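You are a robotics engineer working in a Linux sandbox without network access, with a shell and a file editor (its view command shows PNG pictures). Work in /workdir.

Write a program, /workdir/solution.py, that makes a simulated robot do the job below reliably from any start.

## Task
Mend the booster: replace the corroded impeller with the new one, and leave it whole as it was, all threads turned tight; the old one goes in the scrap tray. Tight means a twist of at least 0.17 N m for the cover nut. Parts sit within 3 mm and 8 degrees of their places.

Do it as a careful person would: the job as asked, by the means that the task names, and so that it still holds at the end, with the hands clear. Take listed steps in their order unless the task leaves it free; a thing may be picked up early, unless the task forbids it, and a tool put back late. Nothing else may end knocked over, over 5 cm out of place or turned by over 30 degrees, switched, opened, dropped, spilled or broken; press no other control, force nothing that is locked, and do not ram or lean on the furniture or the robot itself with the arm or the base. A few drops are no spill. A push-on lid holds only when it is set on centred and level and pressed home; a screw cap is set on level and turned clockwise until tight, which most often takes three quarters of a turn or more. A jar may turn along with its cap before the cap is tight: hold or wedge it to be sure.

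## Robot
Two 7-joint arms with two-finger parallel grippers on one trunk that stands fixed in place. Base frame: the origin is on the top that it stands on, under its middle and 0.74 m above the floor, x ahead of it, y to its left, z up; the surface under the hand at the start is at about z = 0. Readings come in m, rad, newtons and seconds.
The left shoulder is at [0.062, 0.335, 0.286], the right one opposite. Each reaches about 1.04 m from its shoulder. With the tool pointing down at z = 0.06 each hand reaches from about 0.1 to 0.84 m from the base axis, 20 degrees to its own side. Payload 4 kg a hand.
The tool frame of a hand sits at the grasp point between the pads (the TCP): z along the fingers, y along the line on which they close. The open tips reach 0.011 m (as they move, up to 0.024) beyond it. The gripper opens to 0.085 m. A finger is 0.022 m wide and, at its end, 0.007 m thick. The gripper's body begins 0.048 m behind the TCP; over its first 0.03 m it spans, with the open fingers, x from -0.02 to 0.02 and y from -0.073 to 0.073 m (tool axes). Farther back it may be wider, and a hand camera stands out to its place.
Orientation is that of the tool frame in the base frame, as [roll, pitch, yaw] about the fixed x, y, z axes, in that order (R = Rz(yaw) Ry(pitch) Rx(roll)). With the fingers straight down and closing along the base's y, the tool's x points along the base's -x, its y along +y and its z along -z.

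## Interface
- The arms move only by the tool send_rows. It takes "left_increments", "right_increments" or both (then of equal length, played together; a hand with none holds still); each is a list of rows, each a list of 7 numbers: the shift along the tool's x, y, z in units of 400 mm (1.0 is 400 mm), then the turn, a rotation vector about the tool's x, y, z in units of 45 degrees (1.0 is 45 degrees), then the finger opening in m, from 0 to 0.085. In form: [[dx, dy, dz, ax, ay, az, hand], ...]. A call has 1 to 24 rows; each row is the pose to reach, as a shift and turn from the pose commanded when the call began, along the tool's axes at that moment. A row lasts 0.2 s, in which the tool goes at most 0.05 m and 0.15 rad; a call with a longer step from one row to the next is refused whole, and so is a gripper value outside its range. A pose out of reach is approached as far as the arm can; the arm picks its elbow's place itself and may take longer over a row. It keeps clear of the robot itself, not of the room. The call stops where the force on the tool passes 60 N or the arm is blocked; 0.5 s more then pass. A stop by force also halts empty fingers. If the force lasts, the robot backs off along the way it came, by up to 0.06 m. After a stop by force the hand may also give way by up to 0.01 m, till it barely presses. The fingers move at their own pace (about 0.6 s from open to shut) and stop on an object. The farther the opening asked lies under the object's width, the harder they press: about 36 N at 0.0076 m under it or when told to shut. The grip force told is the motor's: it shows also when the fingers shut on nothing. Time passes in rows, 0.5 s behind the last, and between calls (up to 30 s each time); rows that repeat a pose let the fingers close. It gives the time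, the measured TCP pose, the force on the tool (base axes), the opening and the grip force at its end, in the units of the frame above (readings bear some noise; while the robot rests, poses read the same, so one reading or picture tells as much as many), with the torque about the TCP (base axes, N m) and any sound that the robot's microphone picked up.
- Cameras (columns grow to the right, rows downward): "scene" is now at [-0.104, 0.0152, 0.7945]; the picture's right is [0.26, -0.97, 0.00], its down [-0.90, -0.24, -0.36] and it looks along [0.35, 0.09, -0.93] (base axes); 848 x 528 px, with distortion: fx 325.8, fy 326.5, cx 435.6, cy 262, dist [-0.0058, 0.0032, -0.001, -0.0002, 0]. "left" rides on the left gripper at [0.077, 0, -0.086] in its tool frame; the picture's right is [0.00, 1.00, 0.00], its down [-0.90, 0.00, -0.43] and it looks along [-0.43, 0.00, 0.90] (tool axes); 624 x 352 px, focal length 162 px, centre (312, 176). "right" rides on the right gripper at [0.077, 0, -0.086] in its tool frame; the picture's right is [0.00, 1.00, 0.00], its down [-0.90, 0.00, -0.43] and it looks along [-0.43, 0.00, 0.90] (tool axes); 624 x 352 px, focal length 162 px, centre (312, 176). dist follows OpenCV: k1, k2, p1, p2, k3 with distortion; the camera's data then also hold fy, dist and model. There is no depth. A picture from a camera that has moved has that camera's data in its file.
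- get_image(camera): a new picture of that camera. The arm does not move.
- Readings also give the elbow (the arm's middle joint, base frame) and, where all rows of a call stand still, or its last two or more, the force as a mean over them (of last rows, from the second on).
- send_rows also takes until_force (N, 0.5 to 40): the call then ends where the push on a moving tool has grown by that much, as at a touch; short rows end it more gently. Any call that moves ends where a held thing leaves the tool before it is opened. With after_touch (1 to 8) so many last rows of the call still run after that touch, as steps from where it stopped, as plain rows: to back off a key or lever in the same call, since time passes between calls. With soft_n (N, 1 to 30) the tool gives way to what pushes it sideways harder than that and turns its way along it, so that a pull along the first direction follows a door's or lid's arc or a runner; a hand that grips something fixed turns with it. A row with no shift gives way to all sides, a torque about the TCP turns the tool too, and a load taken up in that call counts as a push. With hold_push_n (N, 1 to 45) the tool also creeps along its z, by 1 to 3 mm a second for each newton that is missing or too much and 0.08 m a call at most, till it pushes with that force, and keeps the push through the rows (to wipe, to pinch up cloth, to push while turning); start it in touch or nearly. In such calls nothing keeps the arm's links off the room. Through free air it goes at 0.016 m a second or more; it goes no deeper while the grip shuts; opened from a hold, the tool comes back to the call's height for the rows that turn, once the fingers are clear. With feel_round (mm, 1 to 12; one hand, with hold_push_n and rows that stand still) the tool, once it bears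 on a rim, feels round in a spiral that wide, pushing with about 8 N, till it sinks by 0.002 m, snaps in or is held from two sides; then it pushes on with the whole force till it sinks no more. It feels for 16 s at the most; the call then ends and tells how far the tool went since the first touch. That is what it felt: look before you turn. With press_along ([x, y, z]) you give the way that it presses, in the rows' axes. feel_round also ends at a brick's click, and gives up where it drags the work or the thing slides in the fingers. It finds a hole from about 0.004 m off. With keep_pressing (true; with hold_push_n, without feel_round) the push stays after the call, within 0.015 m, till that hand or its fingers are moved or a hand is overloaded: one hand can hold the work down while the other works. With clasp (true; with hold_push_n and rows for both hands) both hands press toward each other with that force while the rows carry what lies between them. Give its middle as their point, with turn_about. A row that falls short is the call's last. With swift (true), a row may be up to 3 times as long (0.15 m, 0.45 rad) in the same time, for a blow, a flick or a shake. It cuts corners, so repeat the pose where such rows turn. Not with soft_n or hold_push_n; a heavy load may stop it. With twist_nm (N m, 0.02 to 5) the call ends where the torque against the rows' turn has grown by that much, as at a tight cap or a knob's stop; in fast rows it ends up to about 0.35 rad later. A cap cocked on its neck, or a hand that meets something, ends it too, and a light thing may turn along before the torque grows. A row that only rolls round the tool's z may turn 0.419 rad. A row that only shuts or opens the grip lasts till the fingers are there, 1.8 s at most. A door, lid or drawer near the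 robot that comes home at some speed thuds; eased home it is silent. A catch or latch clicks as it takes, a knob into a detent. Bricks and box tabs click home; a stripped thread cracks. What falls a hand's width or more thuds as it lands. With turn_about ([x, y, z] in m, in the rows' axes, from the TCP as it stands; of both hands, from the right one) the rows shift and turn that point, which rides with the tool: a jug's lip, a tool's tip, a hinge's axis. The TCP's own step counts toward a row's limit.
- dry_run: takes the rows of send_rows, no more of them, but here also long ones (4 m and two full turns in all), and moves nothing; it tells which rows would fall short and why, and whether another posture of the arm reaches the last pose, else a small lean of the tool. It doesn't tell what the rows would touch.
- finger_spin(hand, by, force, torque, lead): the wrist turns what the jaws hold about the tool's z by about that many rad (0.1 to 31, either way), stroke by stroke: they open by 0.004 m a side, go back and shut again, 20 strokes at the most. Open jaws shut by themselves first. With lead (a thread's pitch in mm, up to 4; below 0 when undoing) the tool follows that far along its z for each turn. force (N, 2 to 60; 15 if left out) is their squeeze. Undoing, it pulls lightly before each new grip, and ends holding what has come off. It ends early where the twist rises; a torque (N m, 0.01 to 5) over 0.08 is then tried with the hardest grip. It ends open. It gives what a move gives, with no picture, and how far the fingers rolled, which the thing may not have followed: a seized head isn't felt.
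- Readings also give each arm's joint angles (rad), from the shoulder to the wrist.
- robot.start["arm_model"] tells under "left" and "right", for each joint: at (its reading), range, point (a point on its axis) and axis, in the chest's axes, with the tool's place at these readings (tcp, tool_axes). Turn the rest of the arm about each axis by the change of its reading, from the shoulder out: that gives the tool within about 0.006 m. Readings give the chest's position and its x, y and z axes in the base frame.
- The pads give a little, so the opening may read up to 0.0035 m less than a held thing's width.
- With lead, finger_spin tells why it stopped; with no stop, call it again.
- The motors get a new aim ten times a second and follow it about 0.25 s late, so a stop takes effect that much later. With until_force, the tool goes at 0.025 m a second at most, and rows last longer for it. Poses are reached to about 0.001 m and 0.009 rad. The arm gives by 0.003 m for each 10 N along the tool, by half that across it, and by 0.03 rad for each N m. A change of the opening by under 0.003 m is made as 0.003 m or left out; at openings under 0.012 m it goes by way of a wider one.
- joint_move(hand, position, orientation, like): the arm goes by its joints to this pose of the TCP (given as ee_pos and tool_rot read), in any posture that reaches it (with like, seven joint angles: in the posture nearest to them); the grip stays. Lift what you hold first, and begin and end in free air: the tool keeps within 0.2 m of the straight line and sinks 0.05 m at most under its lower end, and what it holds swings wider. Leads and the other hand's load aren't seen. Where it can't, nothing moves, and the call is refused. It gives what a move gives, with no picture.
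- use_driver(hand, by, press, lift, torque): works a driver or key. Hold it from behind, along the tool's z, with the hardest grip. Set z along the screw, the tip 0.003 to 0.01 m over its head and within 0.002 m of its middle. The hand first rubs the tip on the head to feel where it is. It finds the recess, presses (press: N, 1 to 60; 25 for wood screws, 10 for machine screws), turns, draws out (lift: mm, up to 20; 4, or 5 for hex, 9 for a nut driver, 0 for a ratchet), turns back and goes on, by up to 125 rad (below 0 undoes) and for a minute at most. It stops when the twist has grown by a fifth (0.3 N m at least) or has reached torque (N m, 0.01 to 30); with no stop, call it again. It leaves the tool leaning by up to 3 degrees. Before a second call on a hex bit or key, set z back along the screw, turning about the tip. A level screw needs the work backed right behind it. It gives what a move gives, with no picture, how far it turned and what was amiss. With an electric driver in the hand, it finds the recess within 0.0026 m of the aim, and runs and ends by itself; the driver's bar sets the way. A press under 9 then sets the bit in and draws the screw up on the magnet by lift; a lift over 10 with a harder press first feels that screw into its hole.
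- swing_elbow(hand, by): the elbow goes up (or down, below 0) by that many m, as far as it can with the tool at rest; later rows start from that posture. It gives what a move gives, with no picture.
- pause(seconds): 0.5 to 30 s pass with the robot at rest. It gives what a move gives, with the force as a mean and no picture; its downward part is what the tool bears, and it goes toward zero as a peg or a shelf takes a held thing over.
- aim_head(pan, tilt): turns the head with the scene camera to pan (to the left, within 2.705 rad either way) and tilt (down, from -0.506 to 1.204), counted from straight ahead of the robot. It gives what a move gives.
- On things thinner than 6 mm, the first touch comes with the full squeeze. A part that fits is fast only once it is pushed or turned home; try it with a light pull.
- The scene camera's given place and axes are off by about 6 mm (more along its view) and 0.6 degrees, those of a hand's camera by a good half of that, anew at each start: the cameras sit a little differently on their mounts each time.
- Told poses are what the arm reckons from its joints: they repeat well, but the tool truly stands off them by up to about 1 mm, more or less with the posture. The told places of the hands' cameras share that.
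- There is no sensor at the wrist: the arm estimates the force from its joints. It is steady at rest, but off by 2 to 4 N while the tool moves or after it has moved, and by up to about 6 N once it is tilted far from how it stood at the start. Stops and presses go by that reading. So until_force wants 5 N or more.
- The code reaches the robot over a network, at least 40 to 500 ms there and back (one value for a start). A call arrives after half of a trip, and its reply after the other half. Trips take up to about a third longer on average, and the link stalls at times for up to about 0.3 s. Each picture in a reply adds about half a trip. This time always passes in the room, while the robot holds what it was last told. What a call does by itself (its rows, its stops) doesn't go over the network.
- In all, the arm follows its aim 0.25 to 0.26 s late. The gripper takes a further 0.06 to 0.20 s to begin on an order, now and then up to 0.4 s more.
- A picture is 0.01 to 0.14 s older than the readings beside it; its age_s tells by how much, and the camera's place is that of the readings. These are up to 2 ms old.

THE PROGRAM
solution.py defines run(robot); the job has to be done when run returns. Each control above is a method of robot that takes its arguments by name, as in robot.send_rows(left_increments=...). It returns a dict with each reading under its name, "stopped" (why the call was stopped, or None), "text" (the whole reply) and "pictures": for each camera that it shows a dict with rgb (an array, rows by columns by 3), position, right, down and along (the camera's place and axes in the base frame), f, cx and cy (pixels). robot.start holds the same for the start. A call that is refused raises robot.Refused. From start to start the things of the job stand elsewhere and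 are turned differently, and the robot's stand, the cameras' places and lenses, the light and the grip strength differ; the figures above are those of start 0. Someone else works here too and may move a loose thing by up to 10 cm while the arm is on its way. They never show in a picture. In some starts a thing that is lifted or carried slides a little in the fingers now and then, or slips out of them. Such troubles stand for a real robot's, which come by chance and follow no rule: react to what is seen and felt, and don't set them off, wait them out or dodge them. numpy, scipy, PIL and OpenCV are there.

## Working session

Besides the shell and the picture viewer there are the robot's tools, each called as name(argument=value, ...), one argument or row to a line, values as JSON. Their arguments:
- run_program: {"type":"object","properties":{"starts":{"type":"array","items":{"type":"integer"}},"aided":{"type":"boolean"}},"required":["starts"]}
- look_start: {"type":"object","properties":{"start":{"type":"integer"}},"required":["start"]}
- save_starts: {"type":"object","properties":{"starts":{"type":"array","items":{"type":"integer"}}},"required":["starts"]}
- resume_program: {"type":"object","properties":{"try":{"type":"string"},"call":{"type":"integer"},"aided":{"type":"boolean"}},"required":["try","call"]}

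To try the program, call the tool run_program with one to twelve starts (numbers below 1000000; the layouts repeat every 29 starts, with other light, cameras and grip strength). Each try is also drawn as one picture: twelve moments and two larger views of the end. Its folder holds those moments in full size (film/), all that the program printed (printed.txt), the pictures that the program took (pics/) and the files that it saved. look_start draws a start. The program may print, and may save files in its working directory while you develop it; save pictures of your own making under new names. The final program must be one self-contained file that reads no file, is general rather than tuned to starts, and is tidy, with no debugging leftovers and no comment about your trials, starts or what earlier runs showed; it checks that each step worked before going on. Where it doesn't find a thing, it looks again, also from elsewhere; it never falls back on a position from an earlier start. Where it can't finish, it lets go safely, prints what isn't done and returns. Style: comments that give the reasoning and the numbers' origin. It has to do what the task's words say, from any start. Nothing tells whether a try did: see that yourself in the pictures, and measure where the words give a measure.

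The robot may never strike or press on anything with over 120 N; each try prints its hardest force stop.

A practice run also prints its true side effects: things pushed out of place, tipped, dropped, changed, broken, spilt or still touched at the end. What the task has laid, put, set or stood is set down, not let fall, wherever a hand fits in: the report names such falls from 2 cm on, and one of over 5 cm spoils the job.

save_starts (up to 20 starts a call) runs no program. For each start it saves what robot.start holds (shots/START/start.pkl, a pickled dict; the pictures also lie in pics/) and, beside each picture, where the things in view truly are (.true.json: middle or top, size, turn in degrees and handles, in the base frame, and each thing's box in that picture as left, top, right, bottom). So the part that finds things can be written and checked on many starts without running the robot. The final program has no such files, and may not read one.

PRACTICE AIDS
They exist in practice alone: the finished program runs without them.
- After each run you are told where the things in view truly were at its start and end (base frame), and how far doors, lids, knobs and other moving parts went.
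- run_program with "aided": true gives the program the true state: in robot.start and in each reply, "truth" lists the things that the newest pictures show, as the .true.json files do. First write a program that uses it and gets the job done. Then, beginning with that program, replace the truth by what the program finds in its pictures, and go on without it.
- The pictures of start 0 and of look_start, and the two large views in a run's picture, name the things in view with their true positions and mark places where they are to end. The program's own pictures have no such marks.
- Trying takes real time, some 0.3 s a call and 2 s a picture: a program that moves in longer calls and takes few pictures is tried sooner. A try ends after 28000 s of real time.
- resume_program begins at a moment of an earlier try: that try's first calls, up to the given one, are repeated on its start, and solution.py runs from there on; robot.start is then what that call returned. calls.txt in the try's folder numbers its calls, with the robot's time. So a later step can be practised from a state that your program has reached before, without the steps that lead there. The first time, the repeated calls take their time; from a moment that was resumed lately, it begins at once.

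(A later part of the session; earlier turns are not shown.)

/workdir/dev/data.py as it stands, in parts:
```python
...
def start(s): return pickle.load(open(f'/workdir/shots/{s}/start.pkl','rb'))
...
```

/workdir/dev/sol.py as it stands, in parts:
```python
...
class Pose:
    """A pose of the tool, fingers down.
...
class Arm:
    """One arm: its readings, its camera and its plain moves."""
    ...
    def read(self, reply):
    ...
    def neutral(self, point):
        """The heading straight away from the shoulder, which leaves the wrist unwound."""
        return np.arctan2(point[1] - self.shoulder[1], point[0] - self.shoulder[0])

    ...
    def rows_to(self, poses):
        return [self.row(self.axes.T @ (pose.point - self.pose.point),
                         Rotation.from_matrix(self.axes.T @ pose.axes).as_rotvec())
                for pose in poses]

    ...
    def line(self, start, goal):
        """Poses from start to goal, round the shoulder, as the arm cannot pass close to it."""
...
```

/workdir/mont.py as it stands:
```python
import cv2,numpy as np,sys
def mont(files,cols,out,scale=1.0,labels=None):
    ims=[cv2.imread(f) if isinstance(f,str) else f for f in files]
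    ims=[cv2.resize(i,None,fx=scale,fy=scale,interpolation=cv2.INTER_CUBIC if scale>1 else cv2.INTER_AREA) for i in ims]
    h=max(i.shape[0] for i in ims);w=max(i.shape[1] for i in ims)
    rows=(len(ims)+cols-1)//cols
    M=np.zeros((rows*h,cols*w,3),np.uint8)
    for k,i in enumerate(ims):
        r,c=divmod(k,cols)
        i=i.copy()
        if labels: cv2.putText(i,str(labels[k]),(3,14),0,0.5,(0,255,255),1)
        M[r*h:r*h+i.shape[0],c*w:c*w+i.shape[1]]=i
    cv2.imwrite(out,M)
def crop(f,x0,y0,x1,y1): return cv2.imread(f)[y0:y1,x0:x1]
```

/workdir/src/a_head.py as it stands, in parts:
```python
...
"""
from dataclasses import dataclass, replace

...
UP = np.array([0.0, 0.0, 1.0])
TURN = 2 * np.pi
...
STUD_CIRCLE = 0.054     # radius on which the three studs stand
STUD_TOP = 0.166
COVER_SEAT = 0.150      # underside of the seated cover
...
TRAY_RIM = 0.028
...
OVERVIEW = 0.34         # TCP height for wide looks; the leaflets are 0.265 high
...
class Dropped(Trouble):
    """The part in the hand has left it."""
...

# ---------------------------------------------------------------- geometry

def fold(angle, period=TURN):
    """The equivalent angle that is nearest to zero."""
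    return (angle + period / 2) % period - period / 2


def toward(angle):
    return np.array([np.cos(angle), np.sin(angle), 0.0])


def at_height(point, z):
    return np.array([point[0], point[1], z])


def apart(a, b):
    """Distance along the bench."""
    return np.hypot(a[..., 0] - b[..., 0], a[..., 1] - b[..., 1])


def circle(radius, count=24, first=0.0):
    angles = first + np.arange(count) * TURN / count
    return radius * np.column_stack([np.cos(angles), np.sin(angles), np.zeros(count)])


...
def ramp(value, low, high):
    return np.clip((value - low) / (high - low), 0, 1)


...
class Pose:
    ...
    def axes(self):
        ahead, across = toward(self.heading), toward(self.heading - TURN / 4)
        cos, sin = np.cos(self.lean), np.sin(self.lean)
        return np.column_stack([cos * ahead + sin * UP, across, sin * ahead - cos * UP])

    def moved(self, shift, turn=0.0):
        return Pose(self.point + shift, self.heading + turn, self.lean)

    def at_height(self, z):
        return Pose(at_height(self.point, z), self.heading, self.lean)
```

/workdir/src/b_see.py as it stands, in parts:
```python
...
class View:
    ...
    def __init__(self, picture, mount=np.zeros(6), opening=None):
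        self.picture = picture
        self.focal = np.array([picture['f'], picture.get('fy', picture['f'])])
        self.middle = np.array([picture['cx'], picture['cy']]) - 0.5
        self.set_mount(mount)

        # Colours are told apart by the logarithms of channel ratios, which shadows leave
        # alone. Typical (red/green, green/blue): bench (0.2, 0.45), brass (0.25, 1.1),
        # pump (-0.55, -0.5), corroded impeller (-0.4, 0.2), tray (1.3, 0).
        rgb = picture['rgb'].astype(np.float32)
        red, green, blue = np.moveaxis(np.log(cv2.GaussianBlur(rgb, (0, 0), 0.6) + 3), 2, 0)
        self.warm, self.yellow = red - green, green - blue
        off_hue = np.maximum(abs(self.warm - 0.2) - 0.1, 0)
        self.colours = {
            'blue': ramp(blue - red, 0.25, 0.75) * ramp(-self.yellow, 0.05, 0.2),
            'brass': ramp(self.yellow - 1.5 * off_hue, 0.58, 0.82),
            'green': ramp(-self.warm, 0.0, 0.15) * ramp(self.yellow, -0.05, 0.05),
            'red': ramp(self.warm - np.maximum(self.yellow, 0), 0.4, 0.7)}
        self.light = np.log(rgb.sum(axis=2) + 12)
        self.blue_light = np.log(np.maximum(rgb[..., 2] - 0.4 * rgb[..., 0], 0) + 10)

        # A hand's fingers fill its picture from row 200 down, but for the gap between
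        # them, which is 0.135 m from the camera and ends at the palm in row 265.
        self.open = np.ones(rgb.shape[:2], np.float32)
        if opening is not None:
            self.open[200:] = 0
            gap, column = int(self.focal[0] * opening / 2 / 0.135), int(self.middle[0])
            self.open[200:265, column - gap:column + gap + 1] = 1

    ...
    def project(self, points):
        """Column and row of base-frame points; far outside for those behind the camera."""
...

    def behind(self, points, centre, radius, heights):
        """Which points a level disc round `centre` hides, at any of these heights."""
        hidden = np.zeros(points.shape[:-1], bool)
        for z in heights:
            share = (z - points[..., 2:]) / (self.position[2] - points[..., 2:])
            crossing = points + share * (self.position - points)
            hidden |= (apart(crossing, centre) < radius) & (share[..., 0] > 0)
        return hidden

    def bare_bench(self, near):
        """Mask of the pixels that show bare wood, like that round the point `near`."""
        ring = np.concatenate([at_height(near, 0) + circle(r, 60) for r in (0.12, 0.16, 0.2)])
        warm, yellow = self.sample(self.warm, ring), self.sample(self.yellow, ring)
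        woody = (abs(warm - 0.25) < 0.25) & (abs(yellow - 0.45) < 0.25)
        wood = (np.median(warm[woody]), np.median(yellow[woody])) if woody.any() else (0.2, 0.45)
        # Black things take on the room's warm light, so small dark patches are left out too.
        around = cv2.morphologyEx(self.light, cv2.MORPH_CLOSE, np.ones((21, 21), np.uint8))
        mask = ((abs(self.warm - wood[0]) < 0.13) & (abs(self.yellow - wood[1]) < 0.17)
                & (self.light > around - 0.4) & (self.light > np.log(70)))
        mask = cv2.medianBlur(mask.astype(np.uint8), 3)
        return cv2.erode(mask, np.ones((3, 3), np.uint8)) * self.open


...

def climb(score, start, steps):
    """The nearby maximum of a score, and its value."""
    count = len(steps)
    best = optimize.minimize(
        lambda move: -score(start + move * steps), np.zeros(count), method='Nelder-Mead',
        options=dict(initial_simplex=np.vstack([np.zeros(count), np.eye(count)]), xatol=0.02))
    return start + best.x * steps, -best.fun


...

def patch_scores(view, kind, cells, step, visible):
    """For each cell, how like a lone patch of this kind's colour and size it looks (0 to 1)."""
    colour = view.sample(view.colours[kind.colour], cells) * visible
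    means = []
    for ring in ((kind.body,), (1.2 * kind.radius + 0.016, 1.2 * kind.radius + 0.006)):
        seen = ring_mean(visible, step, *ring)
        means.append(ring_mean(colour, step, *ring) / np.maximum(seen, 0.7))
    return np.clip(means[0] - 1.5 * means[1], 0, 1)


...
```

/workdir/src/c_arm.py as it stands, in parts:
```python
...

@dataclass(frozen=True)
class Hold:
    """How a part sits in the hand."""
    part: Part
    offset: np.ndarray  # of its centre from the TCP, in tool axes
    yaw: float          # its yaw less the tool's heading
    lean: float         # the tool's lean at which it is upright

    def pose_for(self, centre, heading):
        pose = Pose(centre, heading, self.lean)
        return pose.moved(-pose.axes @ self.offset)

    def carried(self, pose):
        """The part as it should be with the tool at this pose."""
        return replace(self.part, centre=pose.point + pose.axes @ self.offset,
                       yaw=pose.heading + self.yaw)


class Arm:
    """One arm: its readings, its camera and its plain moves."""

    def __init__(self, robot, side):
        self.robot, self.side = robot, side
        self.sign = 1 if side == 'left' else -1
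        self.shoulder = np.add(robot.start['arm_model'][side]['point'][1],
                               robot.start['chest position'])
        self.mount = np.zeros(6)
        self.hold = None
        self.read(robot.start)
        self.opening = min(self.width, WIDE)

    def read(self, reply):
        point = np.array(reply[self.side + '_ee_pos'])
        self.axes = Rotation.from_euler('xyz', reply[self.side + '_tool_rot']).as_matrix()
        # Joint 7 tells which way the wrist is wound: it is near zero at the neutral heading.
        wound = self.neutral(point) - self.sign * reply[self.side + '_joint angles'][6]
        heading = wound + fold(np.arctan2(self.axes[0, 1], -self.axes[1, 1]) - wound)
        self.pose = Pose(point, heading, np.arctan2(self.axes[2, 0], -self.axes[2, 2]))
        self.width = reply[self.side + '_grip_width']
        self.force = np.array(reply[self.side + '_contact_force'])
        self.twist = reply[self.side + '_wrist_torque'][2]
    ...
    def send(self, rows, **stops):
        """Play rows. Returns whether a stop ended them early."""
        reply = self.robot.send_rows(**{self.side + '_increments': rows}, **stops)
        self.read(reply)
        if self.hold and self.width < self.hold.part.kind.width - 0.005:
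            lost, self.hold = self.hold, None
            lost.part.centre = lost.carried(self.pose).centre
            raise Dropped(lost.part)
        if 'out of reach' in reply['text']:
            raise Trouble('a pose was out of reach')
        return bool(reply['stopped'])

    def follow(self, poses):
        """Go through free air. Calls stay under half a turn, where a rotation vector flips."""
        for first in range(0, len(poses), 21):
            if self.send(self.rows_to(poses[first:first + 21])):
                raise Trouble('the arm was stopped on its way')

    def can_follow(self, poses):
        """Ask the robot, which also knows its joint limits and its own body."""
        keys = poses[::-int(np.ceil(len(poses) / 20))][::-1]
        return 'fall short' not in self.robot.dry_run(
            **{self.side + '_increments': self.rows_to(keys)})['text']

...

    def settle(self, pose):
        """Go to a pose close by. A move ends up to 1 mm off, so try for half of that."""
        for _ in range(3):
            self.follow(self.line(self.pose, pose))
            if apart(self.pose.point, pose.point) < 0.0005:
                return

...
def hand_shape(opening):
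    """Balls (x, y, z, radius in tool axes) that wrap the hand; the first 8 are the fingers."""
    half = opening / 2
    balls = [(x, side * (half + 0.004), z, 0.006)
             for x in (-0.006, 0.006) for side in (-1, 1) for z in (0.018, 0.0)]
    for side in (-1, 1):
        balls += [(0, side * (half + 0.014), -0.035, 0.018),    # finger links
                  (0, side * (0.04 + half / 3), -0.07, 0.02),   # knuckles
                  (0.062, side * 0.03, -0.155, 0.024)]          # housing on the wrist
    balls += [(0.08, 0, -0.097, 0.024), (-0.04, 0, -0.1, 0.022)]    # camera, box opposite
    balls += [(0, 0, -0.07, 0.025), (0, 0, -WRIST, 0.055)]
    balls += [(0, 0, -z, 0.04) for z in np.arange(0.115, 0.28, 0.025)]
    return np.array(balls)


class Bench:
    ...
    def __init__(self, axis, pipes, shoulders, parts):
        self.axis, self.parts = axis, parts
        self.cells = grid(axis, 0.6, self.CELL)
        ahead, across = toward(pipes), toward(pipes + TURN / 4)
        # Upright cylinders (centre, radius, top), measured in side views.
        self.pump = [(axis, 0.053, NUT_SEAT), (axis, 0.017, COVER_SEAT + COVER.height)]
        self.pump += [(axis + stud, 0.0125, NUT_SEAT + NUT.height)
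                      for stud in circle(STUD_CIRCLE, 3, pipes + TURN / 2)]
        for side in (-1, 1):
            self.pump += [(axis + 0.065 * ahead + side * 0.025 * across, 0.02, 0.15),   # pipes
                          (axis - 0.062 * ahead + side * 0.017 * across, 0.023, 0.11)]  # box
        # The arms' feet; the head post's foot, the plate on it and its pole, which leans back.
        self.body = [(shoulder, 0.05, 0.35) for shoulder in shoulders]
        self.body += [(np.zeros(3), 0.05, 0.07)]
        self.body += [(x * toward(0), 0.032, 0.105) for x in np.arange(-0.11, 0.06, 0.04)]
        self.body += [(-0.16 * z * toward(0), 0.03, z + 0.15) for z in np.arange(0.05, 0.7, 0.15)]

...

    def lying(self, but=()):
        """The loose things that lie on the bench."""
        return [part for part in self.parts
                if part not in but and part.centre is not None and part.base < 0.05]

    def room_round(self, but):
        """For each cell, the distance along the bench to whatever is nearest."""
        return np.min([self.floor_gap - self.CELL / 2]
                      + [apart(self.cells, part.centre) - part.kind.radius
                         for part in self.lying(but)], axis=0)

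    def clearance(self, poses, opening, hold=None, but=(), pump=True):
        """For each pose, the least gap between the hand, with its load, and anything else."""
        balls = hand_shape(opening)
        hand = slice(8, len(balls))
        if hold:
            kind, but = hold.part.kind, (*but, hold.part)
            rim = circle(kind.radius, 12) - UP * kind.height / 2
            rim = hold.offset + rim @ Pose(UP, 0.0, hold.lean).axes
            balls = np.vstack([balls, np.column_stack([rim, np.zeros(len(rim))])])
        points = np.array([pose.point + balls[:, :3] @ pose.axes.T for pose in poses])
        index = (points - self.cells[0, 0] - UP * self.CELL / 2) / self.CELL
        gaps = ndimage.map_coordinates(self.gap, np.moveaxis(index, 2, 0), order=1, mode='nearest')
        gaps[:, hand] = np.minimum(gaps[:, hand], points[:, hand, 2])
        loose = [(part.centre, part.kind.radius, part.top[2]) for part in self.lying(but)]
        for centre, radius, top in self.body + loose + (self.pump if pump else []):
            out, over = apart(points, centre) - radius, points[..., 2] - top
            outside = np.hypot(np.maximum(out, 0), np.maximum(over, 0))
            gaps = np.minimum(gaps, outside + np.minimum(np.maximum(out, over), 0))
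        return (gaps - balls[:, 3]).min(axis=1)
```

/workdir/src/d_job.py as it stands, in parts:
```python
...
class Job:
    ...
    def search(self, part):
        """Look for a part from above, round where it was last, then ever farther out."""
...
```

View /workdir/v/m1.png

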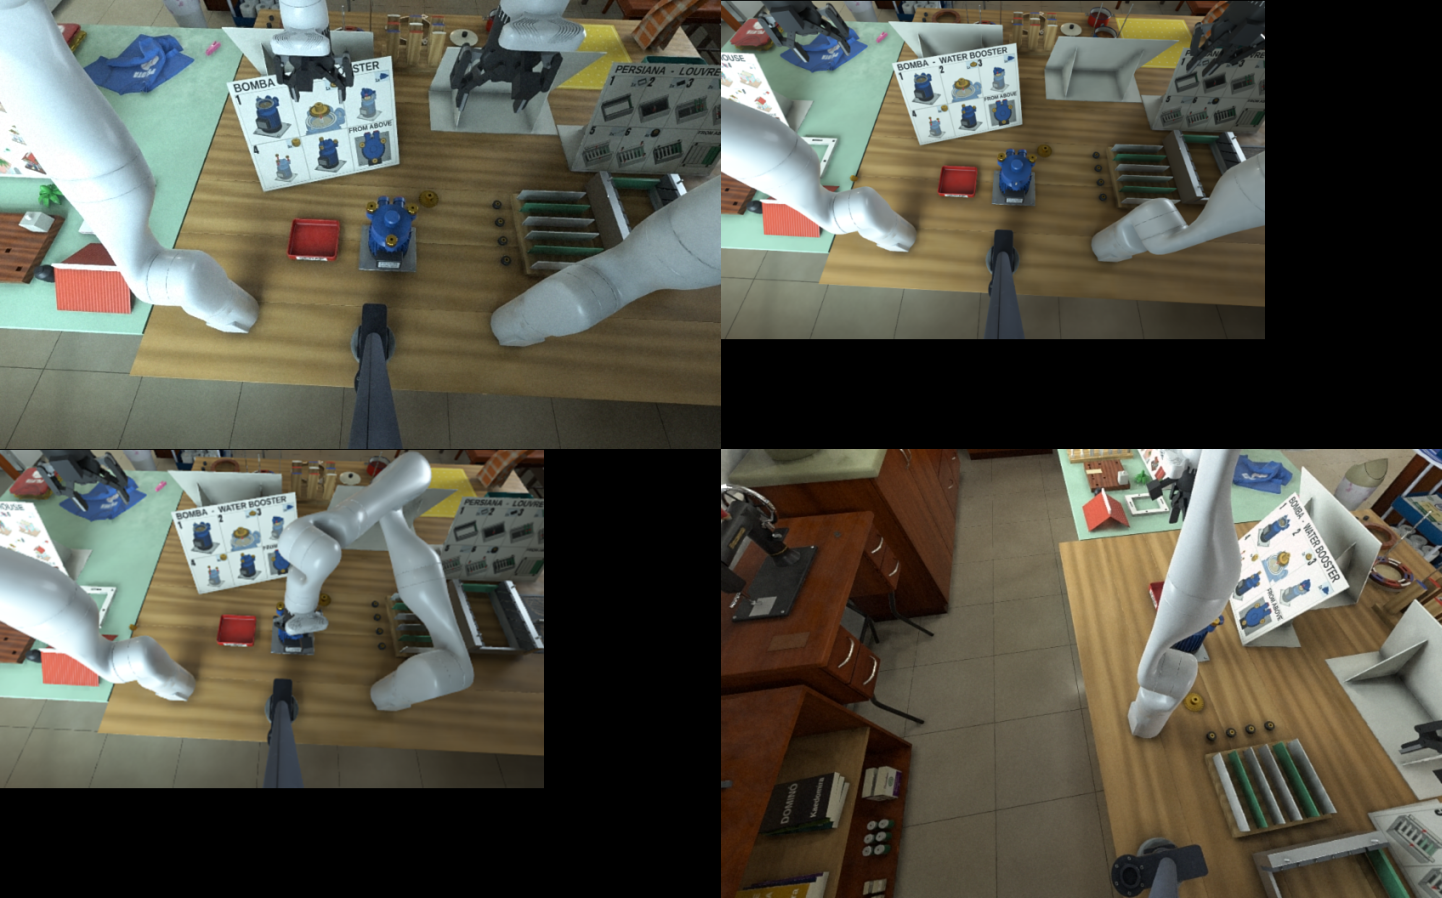

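```bash
cd /workdir; head -24 runs/016_start0/log.txt | cut -c1-150; grep -E " go " runs/016_start15/log.txt | sed -n '9,12p' | cut -c1-150; grep -h -o ".\{60\}out of reach.\{120\}" runs/0*/printed.txt | head -3; python3 -c "
from mont import *
import glob
f=sorted(glob.glob('runs/016_start0/film/*'));print(f[4:8])
mont(f[4:8],2,'v/m1.png',1)"
```

```text
   0    0.0 > survey
   1    5.0  go l 21 [0.4373 0.3574 0.4252] h-0.634 F [0.6, -1.7, 0.6] Tz 0.0 w 0.0851 0.1 q7 0.733 el 0.702 
   2    7.0  go l 7 [0.3911 0.4356 0.4271] h0.302 F [-0.7, -0.5, -0.2] Tz 0.03 w 0.0851 0.1 q7 0.04 el 0.705 
   3    9.4  go r 8 [ 0.1918 -0.0753  0.3394] h-2.876 F [0.9, 0.1, 0.7] Tz -0.22 w 0.0851 0.1 q7 2.14 el 0.7021 
   4    9.4  pic right
   5   11.0  go r 3 [ 0.2003 -0.0808  0.2201] h-2.911 F [-0.3, -0.9, -0.1] Tz -0.03 w 0.0851 0.1 q7 2.464 el 0.7051 
   6   11.0  pic right
   7   14.2  go r 12 [ 0.1995 -0.0801  0.2204] h1.838 F [-0.5, 0.3, -0.8] Tz -0.14 w 0.0851 0.0 q7 0.99 el 0.7031 
   8   14.2  pic right
   9   17.5  go r 12 [ 0.2007 -0.0799  0.22  ] h0.307 F [-1.4, 0.6, 0.0] Tz -0.08 w 0.0851 0.0 q7 -0.021 el 0.656 
  10   17.5  pic right
  11   20.7  go r 12 [ 0.1998 -0.0803  0.2204] h-1.226 F [-0.1, 0.0, -0.7] Tz -0.18 w 0.0851 0.0 q7 -1.241 el 0.5881 
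  12   20.7  pic right
  13   22.1  go r 3 [ 0.1999 -0.0804  0.34  ] h-1.224 F [-1.3, 0.7, -1.6] Tz -0.34 w 0.0851 0.0 q7 -1.351 el 0.613 
  13   22.1  calibrate (array([ 0.2   , -0.0799,  0.    ]), np.float64(1.0438212217315108), array([ 0.0014, -0.    , -0.0054,  0.0017,  0.0017,  0.000
  14   25.8  go r 13 [ 0.2847 -0.2267  0.3388] h0.433 F [-0.2, 2.1, 0.9] Tz -0.21 w 0.0851 0.0 q7 0.361 el 0.692 
  15   25.8  pic right
  16   28.4  go r 5 [ 0.3704 -0.0803  0.3405] h0.684 F [-0.4, -1.1, 0.3] Tz -0.13 w 0.0851 0.1 q7 -0.288 el 0.6832 
  17   28.4  pic right
  18   30.0  go r 5 [ 0.3481 -0.0256  0.3416] h0.820 F [0.0, -0.5, -1.2] Tz -0.03 w 0.0851 0.1 q7 -0.634 el 0.6191 
  18   30.0  !! survey Trouble a pose was out of reach
  18   30.0 > back_off
  19   31.6  go r 1 [ 0.3487 -0.0238  0.3415] h0.820 F [-0.5, -1.0, -0.1] Tz -0.02 w 0.0851 0.1 q7 -0.607 el 0.6249 
  20   32.6  go r 3 [ 0.3488 -0.0255  0.3614] h0.820 F [0.9, 1.5, -0.8] Tz -0.14 w 0.0851 0.1 q7 -0.588 el 0.6299 
  14   24.6  go r 13 [ 0.2852 -0.2281  0.3395] h0.426 F [-0.7, -0.1, 0.2] Tz -0.01 w 0.0851 0.0 q7 0.36 el 0.6921 
  16   26.5  go r 5 [ 0.3696 -0.0805  0.3393] h0.679 F [-0.3, -1.7, -0.1] Tz -0.01 w 0.0851 0.0 q7 -0.316 el 0.681 
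  18   27.9  go r 5 [ 0.348  -0.0258  0.341 ] h0.815 F [-0.2, 0.6, -0.6] Tz -0.05 w 0.0851 0.0 q7 -0.614 el 0.6259 
  19   28.7  go r 1 [ 0.3479 -0.0261  0.3405] h0.815 F [0.1, 0.5, -0.5] Tz -0.02 w 0.0851 0.0 q7 -0.613 el 0.6259 
 3.061] | right_elbow: [0.472, -0.363, 0.3678] | right hand out of reach, approached as far as the arm can: row 7 (row 7: joint 6, 7 at its end (1 is at the shoulder); short by 0.005 m and 0.0
3.065] | right_elbow: [0.4779, -0.326, 0.3319] | right hand out of reach, approached as far as the arm can: row 8 (row 8: joint 6, 7 at its end (1 is at the shoulder); short by 0.005 m and 0.0
 3.072] | right_elbow: [0.459, -0.2979, 0.416] | right hand out of reach, approached as far as the arm can: row 5 (row 5: joint 6, 7 at its end (1 is at the shoulder); short by 0.005 m and 0.0
['runs/016_start0/film/04_26s.png', 'runs/016_start0/film/05_32s.png', 'runs/016_start0/film/06_32s.png', 'runs/016_start0/film/07_37s.png']
```

View /workdir/v/m1.png

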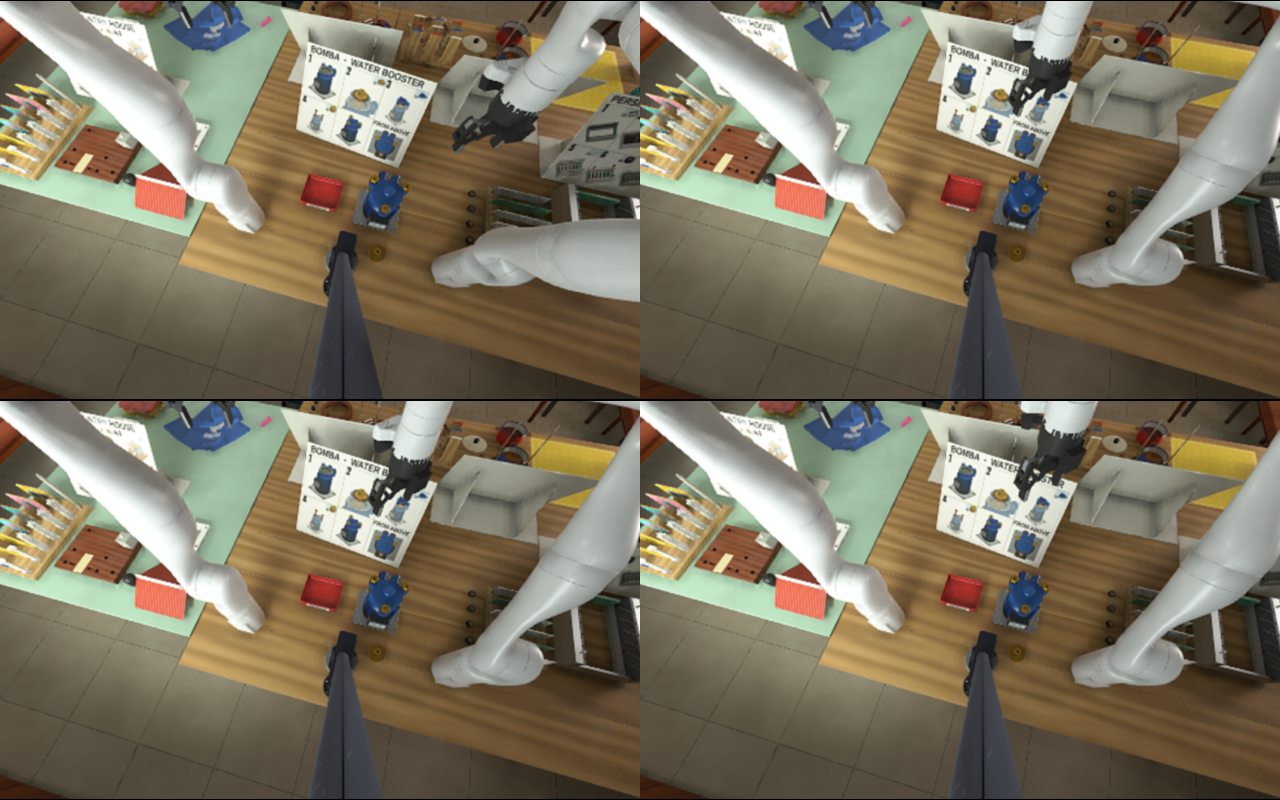

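```bash
cd /workdir; cat dev/sol.py > solution.py; cat >> solution.py <<'EOF'
def run(robot):
    r=robot.pause(seconds=0.5)
    arm=Arm.__new__(Arm);arm.robot=robot;arm.side='right';arm.sign=-1;arm.shoulder=np.array([0.062,-0.335,0.286]);arm.hold=None;arm.opening=0.085;arm.read(r)
    print(r['right_joint angles'],r['right_elbow'])
    p=np.array([0.285,0.067,0.34]);goal=Pose(p,arm.neutral(p))
    def go(g):
        rows=arm.rows_to(arm.line(arm.pose,g))
        print('DRY',robot.dry_run(right_increments=rows)['text'][:500])
        r=robot.send_rows(right_increments=rows);arm.read(r)
        print('GO',arm.pose.point,r['right_joint angles'],r['right_elbow'],r['text'].split('right_elbow')[1][:60],r['text'][r['text'].find('out of reach'):][:400] if 'out of reach' in r['text'] else '')
    go(goal)
    r=robot.swing_elbow(hand='right',by=0.15);arm.read(r);print('SW',r['right_joint angles'],r['right_elbow'],r['text'][-200:])
    go(goal)
EOF
python3 -c "
import pickle;s=pickle.load(open('shots/0/start.pkl','rb'));print(s['arm_model']['right']['range'])"
```

```text
[[-3.05433, 3.05433], [-2.19911, 2.19911], [-3.05433, 3.05433], [0.03491, 2.53073], [-3.05433, 3.05433], [-2.04204, 2.04204], [-3.05433, 3.05433]]
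```

resume_program(
  try="016_start0",
  call=17,
)

```text
start 0: the program ran to its end; ended at 33 s after 6 calls; force stops 0; side effects: none; picture: runs/017_start0/film.png
truly, at the start (base frame, m): new impeller middle [0.057, -0.104, 0.012], turned 173.0 degrees; pump cover middle [0.189, -0.08, 0.166], turned -90.0 degrees; cover nut middle [0.227, -0.127, 0.167], turned -90.0 degrees; cover nut middle [0.227, -0.033, 0.167], turned -90.0 degrees; cover nut middle [0.146, -0.08, 0.167], turned -90.0 degrees; booster scrap top [0.21, 0.12, 0.004], turned -90.0 degrees; leaflet middle [0.511, 0.07, 0.133], turned -99.0 degrees; thumb nut middle [0.346, -0.392, 0.008], turned -90.0 degrees; thumb nut middle [0.289, -0.392, 0.008], turned -90.0 degrees; thumb nut middle [0.232, -0.392, 0.008], turned -90.0 degrees; scrap tray middle [0.21, 0.12, 0.014], turned -90.0 degrees; green slat middle [0.323, -0.535, 0.033], turned -90.0 degrees; thumb nut middle [0.175, -0.392, 0.008], turned -90.0 degrees; white slat middle [0.365, -0.535, 0.033], turned -90.0 degrees; white slat middle [0.281, -0.535, 0.033], turned -90.0 degrees; white slat middle [0.239, -0.535, 0.033], turned -90.0 degrees
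truly, at the end (base frame, m): new impeller middle [0.057, -0.104, 0.012], turned 173.0 degrees; pump cover middle [0.189, -0.08, 0.166], turned -90.0 degrees; cover nut middle [0.227, -0.127, 0.167], turned -90.0 degrees; cover nut middle [0.227, -0.033, 0.167], turned -90.0 degrees; cover nut middle [0.146, -0.08, 0.167], turned -90.0 degrees; booster scrap top [0.21, 0.12, 0.004], turned -90.0 degrees; leaflet middle [0.511, 0.07, 0.133], turned -99.0 degrees; scrap tray middle [0.21, 0.12, 0.014], turned -90.0 degrees
[2.957, -0.349, 1.998, 1.539, 0.323, 1.459, -0.288] [0.1991, -0.341, 0.6831]
DRY right hand would fall short: row 2, 3, 4, 5 (row 2: joint 1 at its end (1 is at the shoulder); short by 0.006 m and 0.017 rad; another posture of the arm reaches the last pose)
GO [ 0.3481 -0.0252  0.3416] [3.065, -0.635, 1.597, 1.477, 0.637, 1.627, -0.597] [0.305, -0.3369, 0.6278] : [0.305, -0.3369, 0.6278]
right hand out of reach, approach out of reach, approached as far as the arm can: row 2 (row 2: joint 1 at its end (1 is at the shoulder); short by 0.006 m and 0.017 rad)
right joints allow a turn about the tool's z of: [2.443, -3.665]
chest position: [-0.0001, 0.0001, 0.2857]
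chest axes: [[1.0, 0.0, 0.0], [0.0, 1.0, 0.0], [0.0, 0.0, 1.0]]
head pan, tilt: [0.264, 1.201]
SW [3.063, -0.606, 1.639, 1.477, 0.606, 1.606, -0.564] [0.295, -0.3359, 0.635] ight hand out of reach, approached as far as the arm can: row 1
chest position: [-0.0001, 0.0001, 0.2857]
chest axes: [[1.0, 0.0, 0.0], [0.0, 1.0, 0.0], [0.0, 0.0, 1.0]]
head pan, tilt: [0.264, 1.201]
DRY right hand would fall short: row 1, 2, 3 (row 1: joint 1 at its end (1 is at the shoulder); short by 0.035 m and 0.087 rad; another posture of the arm reaches the last pose)
GO [ 0.3484 -0.0239  0.3415] [3.06, -0.609, 1.635, 1.477, 0.604, 1.599, -0.562] [0.2959, -0.3371, 0.6348] : [0.2959, -0.3371, 0.6348]
right hand out of reach, approac out of reach, approached as far as the arm can: row 1 (row 1: joint 1 at its end (1 is at the shoulder); short by 0.035 m and 0.087 rad)
right joints allow a turn about the tool's z of: [2.443, -3.665]
chest position: [-0.0001, 0.0001, 0.2857]
chest axes: [[1.0, 0.0, 0.0], [0.0, 1.0, 0.0], [0.0, 0.0, 1.0]]
head pan, tilt: [0.264, 1.201]
```

```bash
cd /workdir; cat > dev/holds.py <<'EOF'
import sys,glob,re,numpy as np
for d in sorted(sum([glob.glob('/workdir/runs/%s_start*'%a) for a in sys.argv[1:]],[])):
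    L=open(d+'/log.txt').read().split('\n');out=[]
    for i,l in enumerate(L):
        if '> check_hold' in l:
            m=[x for x in L[i:i+4] if 'measure' in x]
            if not m: continue
            g=re.search(r'measure (\w+).* c=(\S+) d \[(.*?)\] dyaw (\S+).*TRUE d=\[(.*?)\].*tilt (\S+)',m[0])
            if not g: continue
            dd=np.hypot(*map(float,g[3].split()));t=list(map(float,g[5].split()))
            out.append('%s %.1f%s/z%.1f t%s'%(g[1][:3],dd,'' if 'nut' in m[0] else ' y'+g[4],t[2],g[6]))
    n=sum('until_force\': 8' in l for l in L);k=sum('> start_nut' in l for l in L);c=sum('< comes_free' in l for l in L)
    print(d[-7:],'|'.join(out),' fits',n)
EOF
python3 dev/holds.py 016; grep -h -A40 "> start_nut" runs/016_*/log.txt | grep -c "< comes_free True"; grep -h -B1 -A0 "< is_tight" runs/016_*/log.txt | grep -c False
```

```text
_start0   fits 0
_start1 new 0.7 y0.1/z-0.5 t0|cov 0.0 y0.0/z-0.2 t1|fir 0.6/z-0.5 t0|sec 0.2/z-0.2 t0|thi 2.2/z2.3 t2|thi 0.3/z-0.2 t0  fits 2
start10 new 0.5 y0.3/z-0.0 t0|cov 0.3 y-0.1/z-0.1 t1|fir 0.5/z0.2 t0|sec 0.1/z0.1 t0|thi 0.2/z0.5 t0  fits 2
start15   fits 0
start16   fits 0
start19 new 0.2 y0.1/z0.0 t0|cov 0.4 y-0.0/z-1.0 t1|fir 0.2/z-0.5 t0|sec 0.5/z-0.5 t1|thi 0.6/z-0.5 t1  fits 2
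_start2 new 0.2 y-0.5/z-0.3 t1|cov 0.3 y-0.1/z0.2 t1|fir 0.9/z-0.3 t0|sec 0.5/z0.2 t0|thi 0.7/z0.5 t0  fits 2
start21 new 0.0 y1.0/z0.2 t1|cov 0.3 y-0.1/z0.4 t0|fir 1.1/z-0.2 t1|sec 0.6/z0.4 t1|thi 0.8/z-0.1 t1  fits 2
start23   fits 0
start25 new 3.2 y20.2/z0.3 t1|new 0.5 y1.1/z-0.3 t0|cov 0.5 y0.0/z-0.2 t0|fir 0.3/z-0.4 t0|sec 0.5/z0.2 t0|thi 0.3/z0.4 t1  fits 2
_start6 new 0.2 y-0.7/z0.2 t0|cov 0.3 y-0.1/z-0.3 t0|fir 0.3/z0.6 t0|sec 0.6/z-0.3 t0|thi 0.4/z0.1 t1  fits 2
_start9 new 1.9 y-0.8/z1.6 t1|new 0.3 y-0.4/z-0.4 t0|cov 0.4 y-0.1/z-0.6 t0|fir 0.4/z-0.1 t0|sec 0.4/z-0.4 t0  fits 2
0
4
```

```bash
cd /workdir; cp -r src src_016; python3 - <<'EOF'
def sub(f,a,b,n=1):
    s=open(f).read();assert s.count(a)>=1,(f,a);open(f,'w').write(s.replace(a,b,n))
def between(f,a,b,new):
    s=open(f).read();i=s.index(a);j=s.index(b,i) if b else len(s);open(f,'w').write(s[:i]+new+s[j:])
f='src/a_head.py'
sub(f,"from dataclasses import dataclass, replace","from dataclasses import dataclass, field, replace")
between(f,"@dataclass(frozen=True)\nclass Kind","# ---------------------------------------------------------------- geometry",'''@dataclass(frozen=True)
class Kind:
    """One sort of part as it lies upright: a disc, with a handle on it for the fingers."""
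    colour: str
    radius: float   # of its footprint
    body: float     # radius of the disc
    ledge: float    # height of the disc, which the fingertips have to stay above
    width: float    # of the handle: the hub, the knob, the whole nut
    height: float
    hold: float     # height of the pads' spot; the tips then stay 4 mm or more over the ledge
    period: float   # it looks the same after this turn

    @property
    def loose(self):
        """An opening that passes over the handle with 7 mm to spare on either side."""
        return self.width + 0.014

    @property
    def firm(self):
        """An opening that gives the hardest grip, which takes 7.6 mm under the width."""
        return self.width - 0.009


NUT = Kind('brass', 0.0125, 0.012, 0.0, 0.0245, 0.018, 0.0125, TURN)
COVER = Kind('blue', 0.066, 0.045, 0.008, 0.032, 0.031, 0.0245, TURN / 3)
NEW_IMPELLER = Kind('brass', 0.029, 0.0285, 0.007, 0.021, 0.023, 0.017, TURN / 4)
OLD_IMPELLER = replace(NEW_IMPELLER, colour='green')
TRAY = Kind('red', 0.085, 0.06, 0.0, 0.17, TRAY_RIM, 0.0, TURN / 2)


@dataclass(eq=False)
class Part:
    """A loose thing and how it lay when it was last seen."""
    name: str
    kind: Kind
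    centre: np.ndarray = None
    yaw: float = 0.0    # of the bore's sides, or of the cover's first ear
    tip: np.ndarray = field(default_factory=lambda: np.zeros(3))    # rotation from upright

    @property
    def base(self):
        return self.rims()[..., 2].min()

    @property
    def top(self):
        return self.on_axis(self.kind.height)

    def on_axis(self, height):
        return self.centre + Rotation.from_rotvec(self.tip).apply(
            UP * (height - self.kind.height / 2))

    def rims(self):
        """For each of the cylinders that make it up, points round both its ends."""
        kind = self.kind
        solids = [(circle(kind.width / 2), kind.height)]
        if kind.ledge:
            solids.append((circle(kind.body), kind.ledge))
        if kind is COVER:
            solids += [(ear + circle(0.012), kind.ledge) for ear in circle(STUD_CIRCLE, 3, self.yaw)]
        rims = np.array([np.vstack([rim, rim + UP * height]) for rim, height in solids])
        turn = Rotation.from_rotvec(self.tip).as_matrix()
        return self.centre + (rims - UP * kind.height / 2) @ turn.T


class Trouble(Exception):
    """A step did not work."""


class Astray(Trouble):
    """A part has fallen, is gone from its place, or cannot be taken as it lies."""

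    def __init__(self, part, how):
        super().__init__(f'the {part.name} {how}')
        self.part = part


''')

f='src/b_see.py'
sub(f,"""        self.colours = {
""","""        # Where brass glares, red and green are clipped and only blue falls short of white.
        glare = ramp(np.minimum(red, green), np.log(200), np.log(230)) * ramp(self.yellow, 0.1, 0.2)
        self.colours = {
""")
sub(f,"'brass': ramp(self.yellow - 1.5 * off_hue, 0.58, 0.82),","'brass': np.maximum(ramp(self.yellow - 1.5 * off_hue, 0.58, 0.82), glare),")
between(f,"    def behind(self","    def bare_bench",'''    def in_line(self, points, centre, radius, heights):
        """Which points' lines of sight cross a level disc round `centre` at these heights."""
        crosses = np.zeros(points.shape[:-1], bool)
        for z in heights:
            share = (z - points[..., 2:]) / (self.position[2] - points[..., 2:])
            crosses |= apart(points + share * (self.position - points), centre) < radius
        return crosses

''')
sub(f,'''def climb(score, start, steps):
    """The nearby maximum of a score, and its value."""
    count = len(steps)
    best = optimize.minimize(
        lambda move: -score(start + move * steps), np.zeros(count), method='Nelder-Mead',
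        options=dict(initial_simplex=np.vstack([np.zeros(count), np.eye(count)]), xatol=0.02))
''','''def climb(score, start, steps, effort=400):
    """The nearby maximum of a score, and its value."""
    simplex = np.vstack([np.zeros(len(steps)), np.eye(len(steps))])
    best = optimize.minimize(
        lambda move: -score(start + move * steps), simplex[0], method='Nelder-Mead',
        options=dict(initial_simplex=simplex, xatol=0.02, maxfev=effort))
''')
sub(f,'''def patch_scores(''','''class Outline:
    """The pixels round a fallen part in one view, against which a guess of its lie is tried."""

    SIZE = 160

    def __init__(self, view, part, others):
        self.view = view
        half = (1.3 * part.kind.radius + 0.02) / np.linalg.norm(part.centre - view.position)
        self.zoom = self.SIZE / (2 * half * view.focal[0])
        self.corner = view.project(part.centre) - self.SIZE / 2 / self.zoom
        rows, columns = np.indices((self.SIZE, self.SIZE)) / self.zoom
        pixels = [rows + self.corner[1], columns + self.corner[0]]
        self.colour, self.known = (ndimage.map_coordinates(image, pixels, order=1)
                                   for image in (view.colours[part.kind.colour], view.open))
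        for other in others:
            self.known[ndimage.binary_dilation(self.draw(other.rims()), iterations=3)] = 0
        # The cover may lie on the pump, which is as blue: then only the colour's edges count.
        blurred = ndimage.gaussian_filter(self.colour, 6) * (part.kind is COVER)
        self.weights = (self.colour - 0.5 * blurred - 0.35) * self.known

    def draw(self, rims):
        mask = np.zeros((self.SIZE, self.SIZE), np.uint8)
        for rim in (self.view.project(rims) - self.corner) * self.zoom:
            cv2.fillConvexPoly(mask, cv2.convexHull((rim * 16).astype(np.int32)), 1, shift=4)
        return mask.view(bool)


def fit_lie(views, part, others):
    """The part placed and tipped so that its outlines match these views, or None."""
    outlines = [Outline(view, part, others) for view in views]

    def placed(fit):
        return replace(part, centre=fit[:3], tip=at_height(fit[3:5], 0), yaw=fit[5])

    def score(fit):
        rims = placed(fit).rims()
        return sum(outline.weights[outline.draw(rims)].sum() for outline in outlines)

    tips = [np.zeros(3), *circle(0.8, 5), *circle(1.6, 6), *circle(2.4, 5), np.pi * toward(0)]
    yaws = np.arange(4) * TURN / 12 if part.kind is COVER else [0.0]
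    fits = [(np.array([*part.centre, *tip[:2], yaw]), 0) for tip in tips for yaw in yaws]
    for keep, effort in ((len(fits), 50), (6, 250), (2, 400)):
        fits = [climb(score, fit, np.array([0.005, 0.005, 0.005, 0.25, 0.25, 0.25]), effort)
                for fit, _ in fits[:keep]]
        fits.sort(key=lambda entry: -entry[1])
    best = placed(fits[0][0])
    # A nut is the same either way up.
    tilt = np.linalg.norm(best.tip) + 1e-9
    best.tip *= fold(tilt, TURN / 2 if part.kind is NUT else TURN) / tilt
    shown = np.concatenate([outline.colour[outline.draw(best.rims()) & (outline.known > 0.5)]
                            for outline in outlines])
    return best if shown.size and shown.mean() > 0.55 else None


def patch_scores(''')

f='src/c_arm.py'
between(f,"@dataclass(frozen=True)\nclass Hold","class Arm:",'''@dataclass(frozen=True)
class Hold:
    """How a part sits in the hand."""
    part: Part
    offset: np.ndarray  # of its centre from the TCP, in tool axes
    yaw: float          # its yaw less the tool's heading
    lean: float         # the tool's lean at which it is upright
    width: float        # of the grip

    def carried(self, pose):
        """The part as it should be with the tool at this pose."""
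        return replace(self.part, centre=pose.point + pose.axes @ self.offset,
                       yaw=pose.heading + self.yaw, tip=pose.axes[:, 1] * (pose.lean - self.lean))

    def pose_for(self, centre, heading, lean=0.0):
        pose = Pose(centre, heading, lean)
        return pose.moved(-pose.axes @ self.offset)

    def resting(self, lean):
        """Height of its centre when it rests on something, with the tool at this lean."""
        part = self.carried(Pose(UP, 0.0, lean))
        return part.centre[2] - part.base


''')
sub(f,'''        if self.hold and self.width < self.hold.part.kind.width - 0.005:
            lost, self.hold = self.hold, None
            lost.part.centre = lost.carried(self.pose).centre
            raise Dropped(lost.part)
''','''        if self.hold and self.width < self.hold.width - 0.007:
            lost, self.hold = self.hold, None
            lost.part.centre = lost.carried(self.pose).centre
            raise Astray(lost.part, 'slipped out of the hand')
''')
sub(f,'''    def settle(self, pose):''','''    def park(self):
        """Go high and out on the arm's own side, elbow up and all joints far from their ends."""
        point = self.shoulder + (0.33, self.sign * 0.1, 0.14)
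        goal, high = Pose(point, self.neutral(point)), self.pose.at_height(point[2])
        for path in (self.line(self.pose, high), self.line(high, goal)):
            if self.can_follow(path):
                self.follow(path)
        # A move by the joints may swing 0.2 m wide and sink 0.05 m, so it has to start high.
        if self.pose.point[2] > OVERVIEW - 0.01:
            self.read(self.robot.joint_move(
                hand=self.side, position=point.tolist(), like=[-0.3, 0.2, 0, 1.5, 0, 1.4, 0],
                orientation=Rotation.from_matrix(goal.axes).as_euler('xyz').tolist()))

    def settle(self, pose):''')
between(f,"        self.pump = [(axis, 0.053","        for side in (-1, 1):",'''        self.pump = [(axis, 0.053, COVER_SEAT)]
        for stud in axis + circle(STUD_CIRCLE, 3, pipes + TURN / 2):
            self.pump += [(stud, 0.012, COVER_SEAT), (stud, 0.003, STUD_TOP)]
''')
between(f,"    def lying(self","    def room_round",'''    def known(self, but=()):
        return [part for part in self.parts if part not in but and part.centre is not None]

    def lying(self, but=()):
        """The loose things that lie on the bench."""
        return [part for part in self.known(but) if part.base < 0.05]

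''')
between(f,"        if hold:\n            kind, but","        points = np.array([pose.point",'''        if hold:
            but, level = (*but, hold.part), Pose(np.zeros(3), 0.0)
            load = hold.carried(level).rims()[:, ::2].reshape(-1, 3) @ level.axes
            balls = np.vstack([balls, np.column_stack([load, np.zeros(len(load))])])
''')
sub(f,'''        loose = [(part.centre, part.kind.radius, part.top[2]) for part in self.lying(but)]
''','''        loose = [(rim.mean(axis=0), apart(rim, rim.mean(axis=0)).max(), rim[:, 2].max())
                 for part in self.known(but) for rim in part.rims()]
''')
EOF
```

```text
(no output)
```

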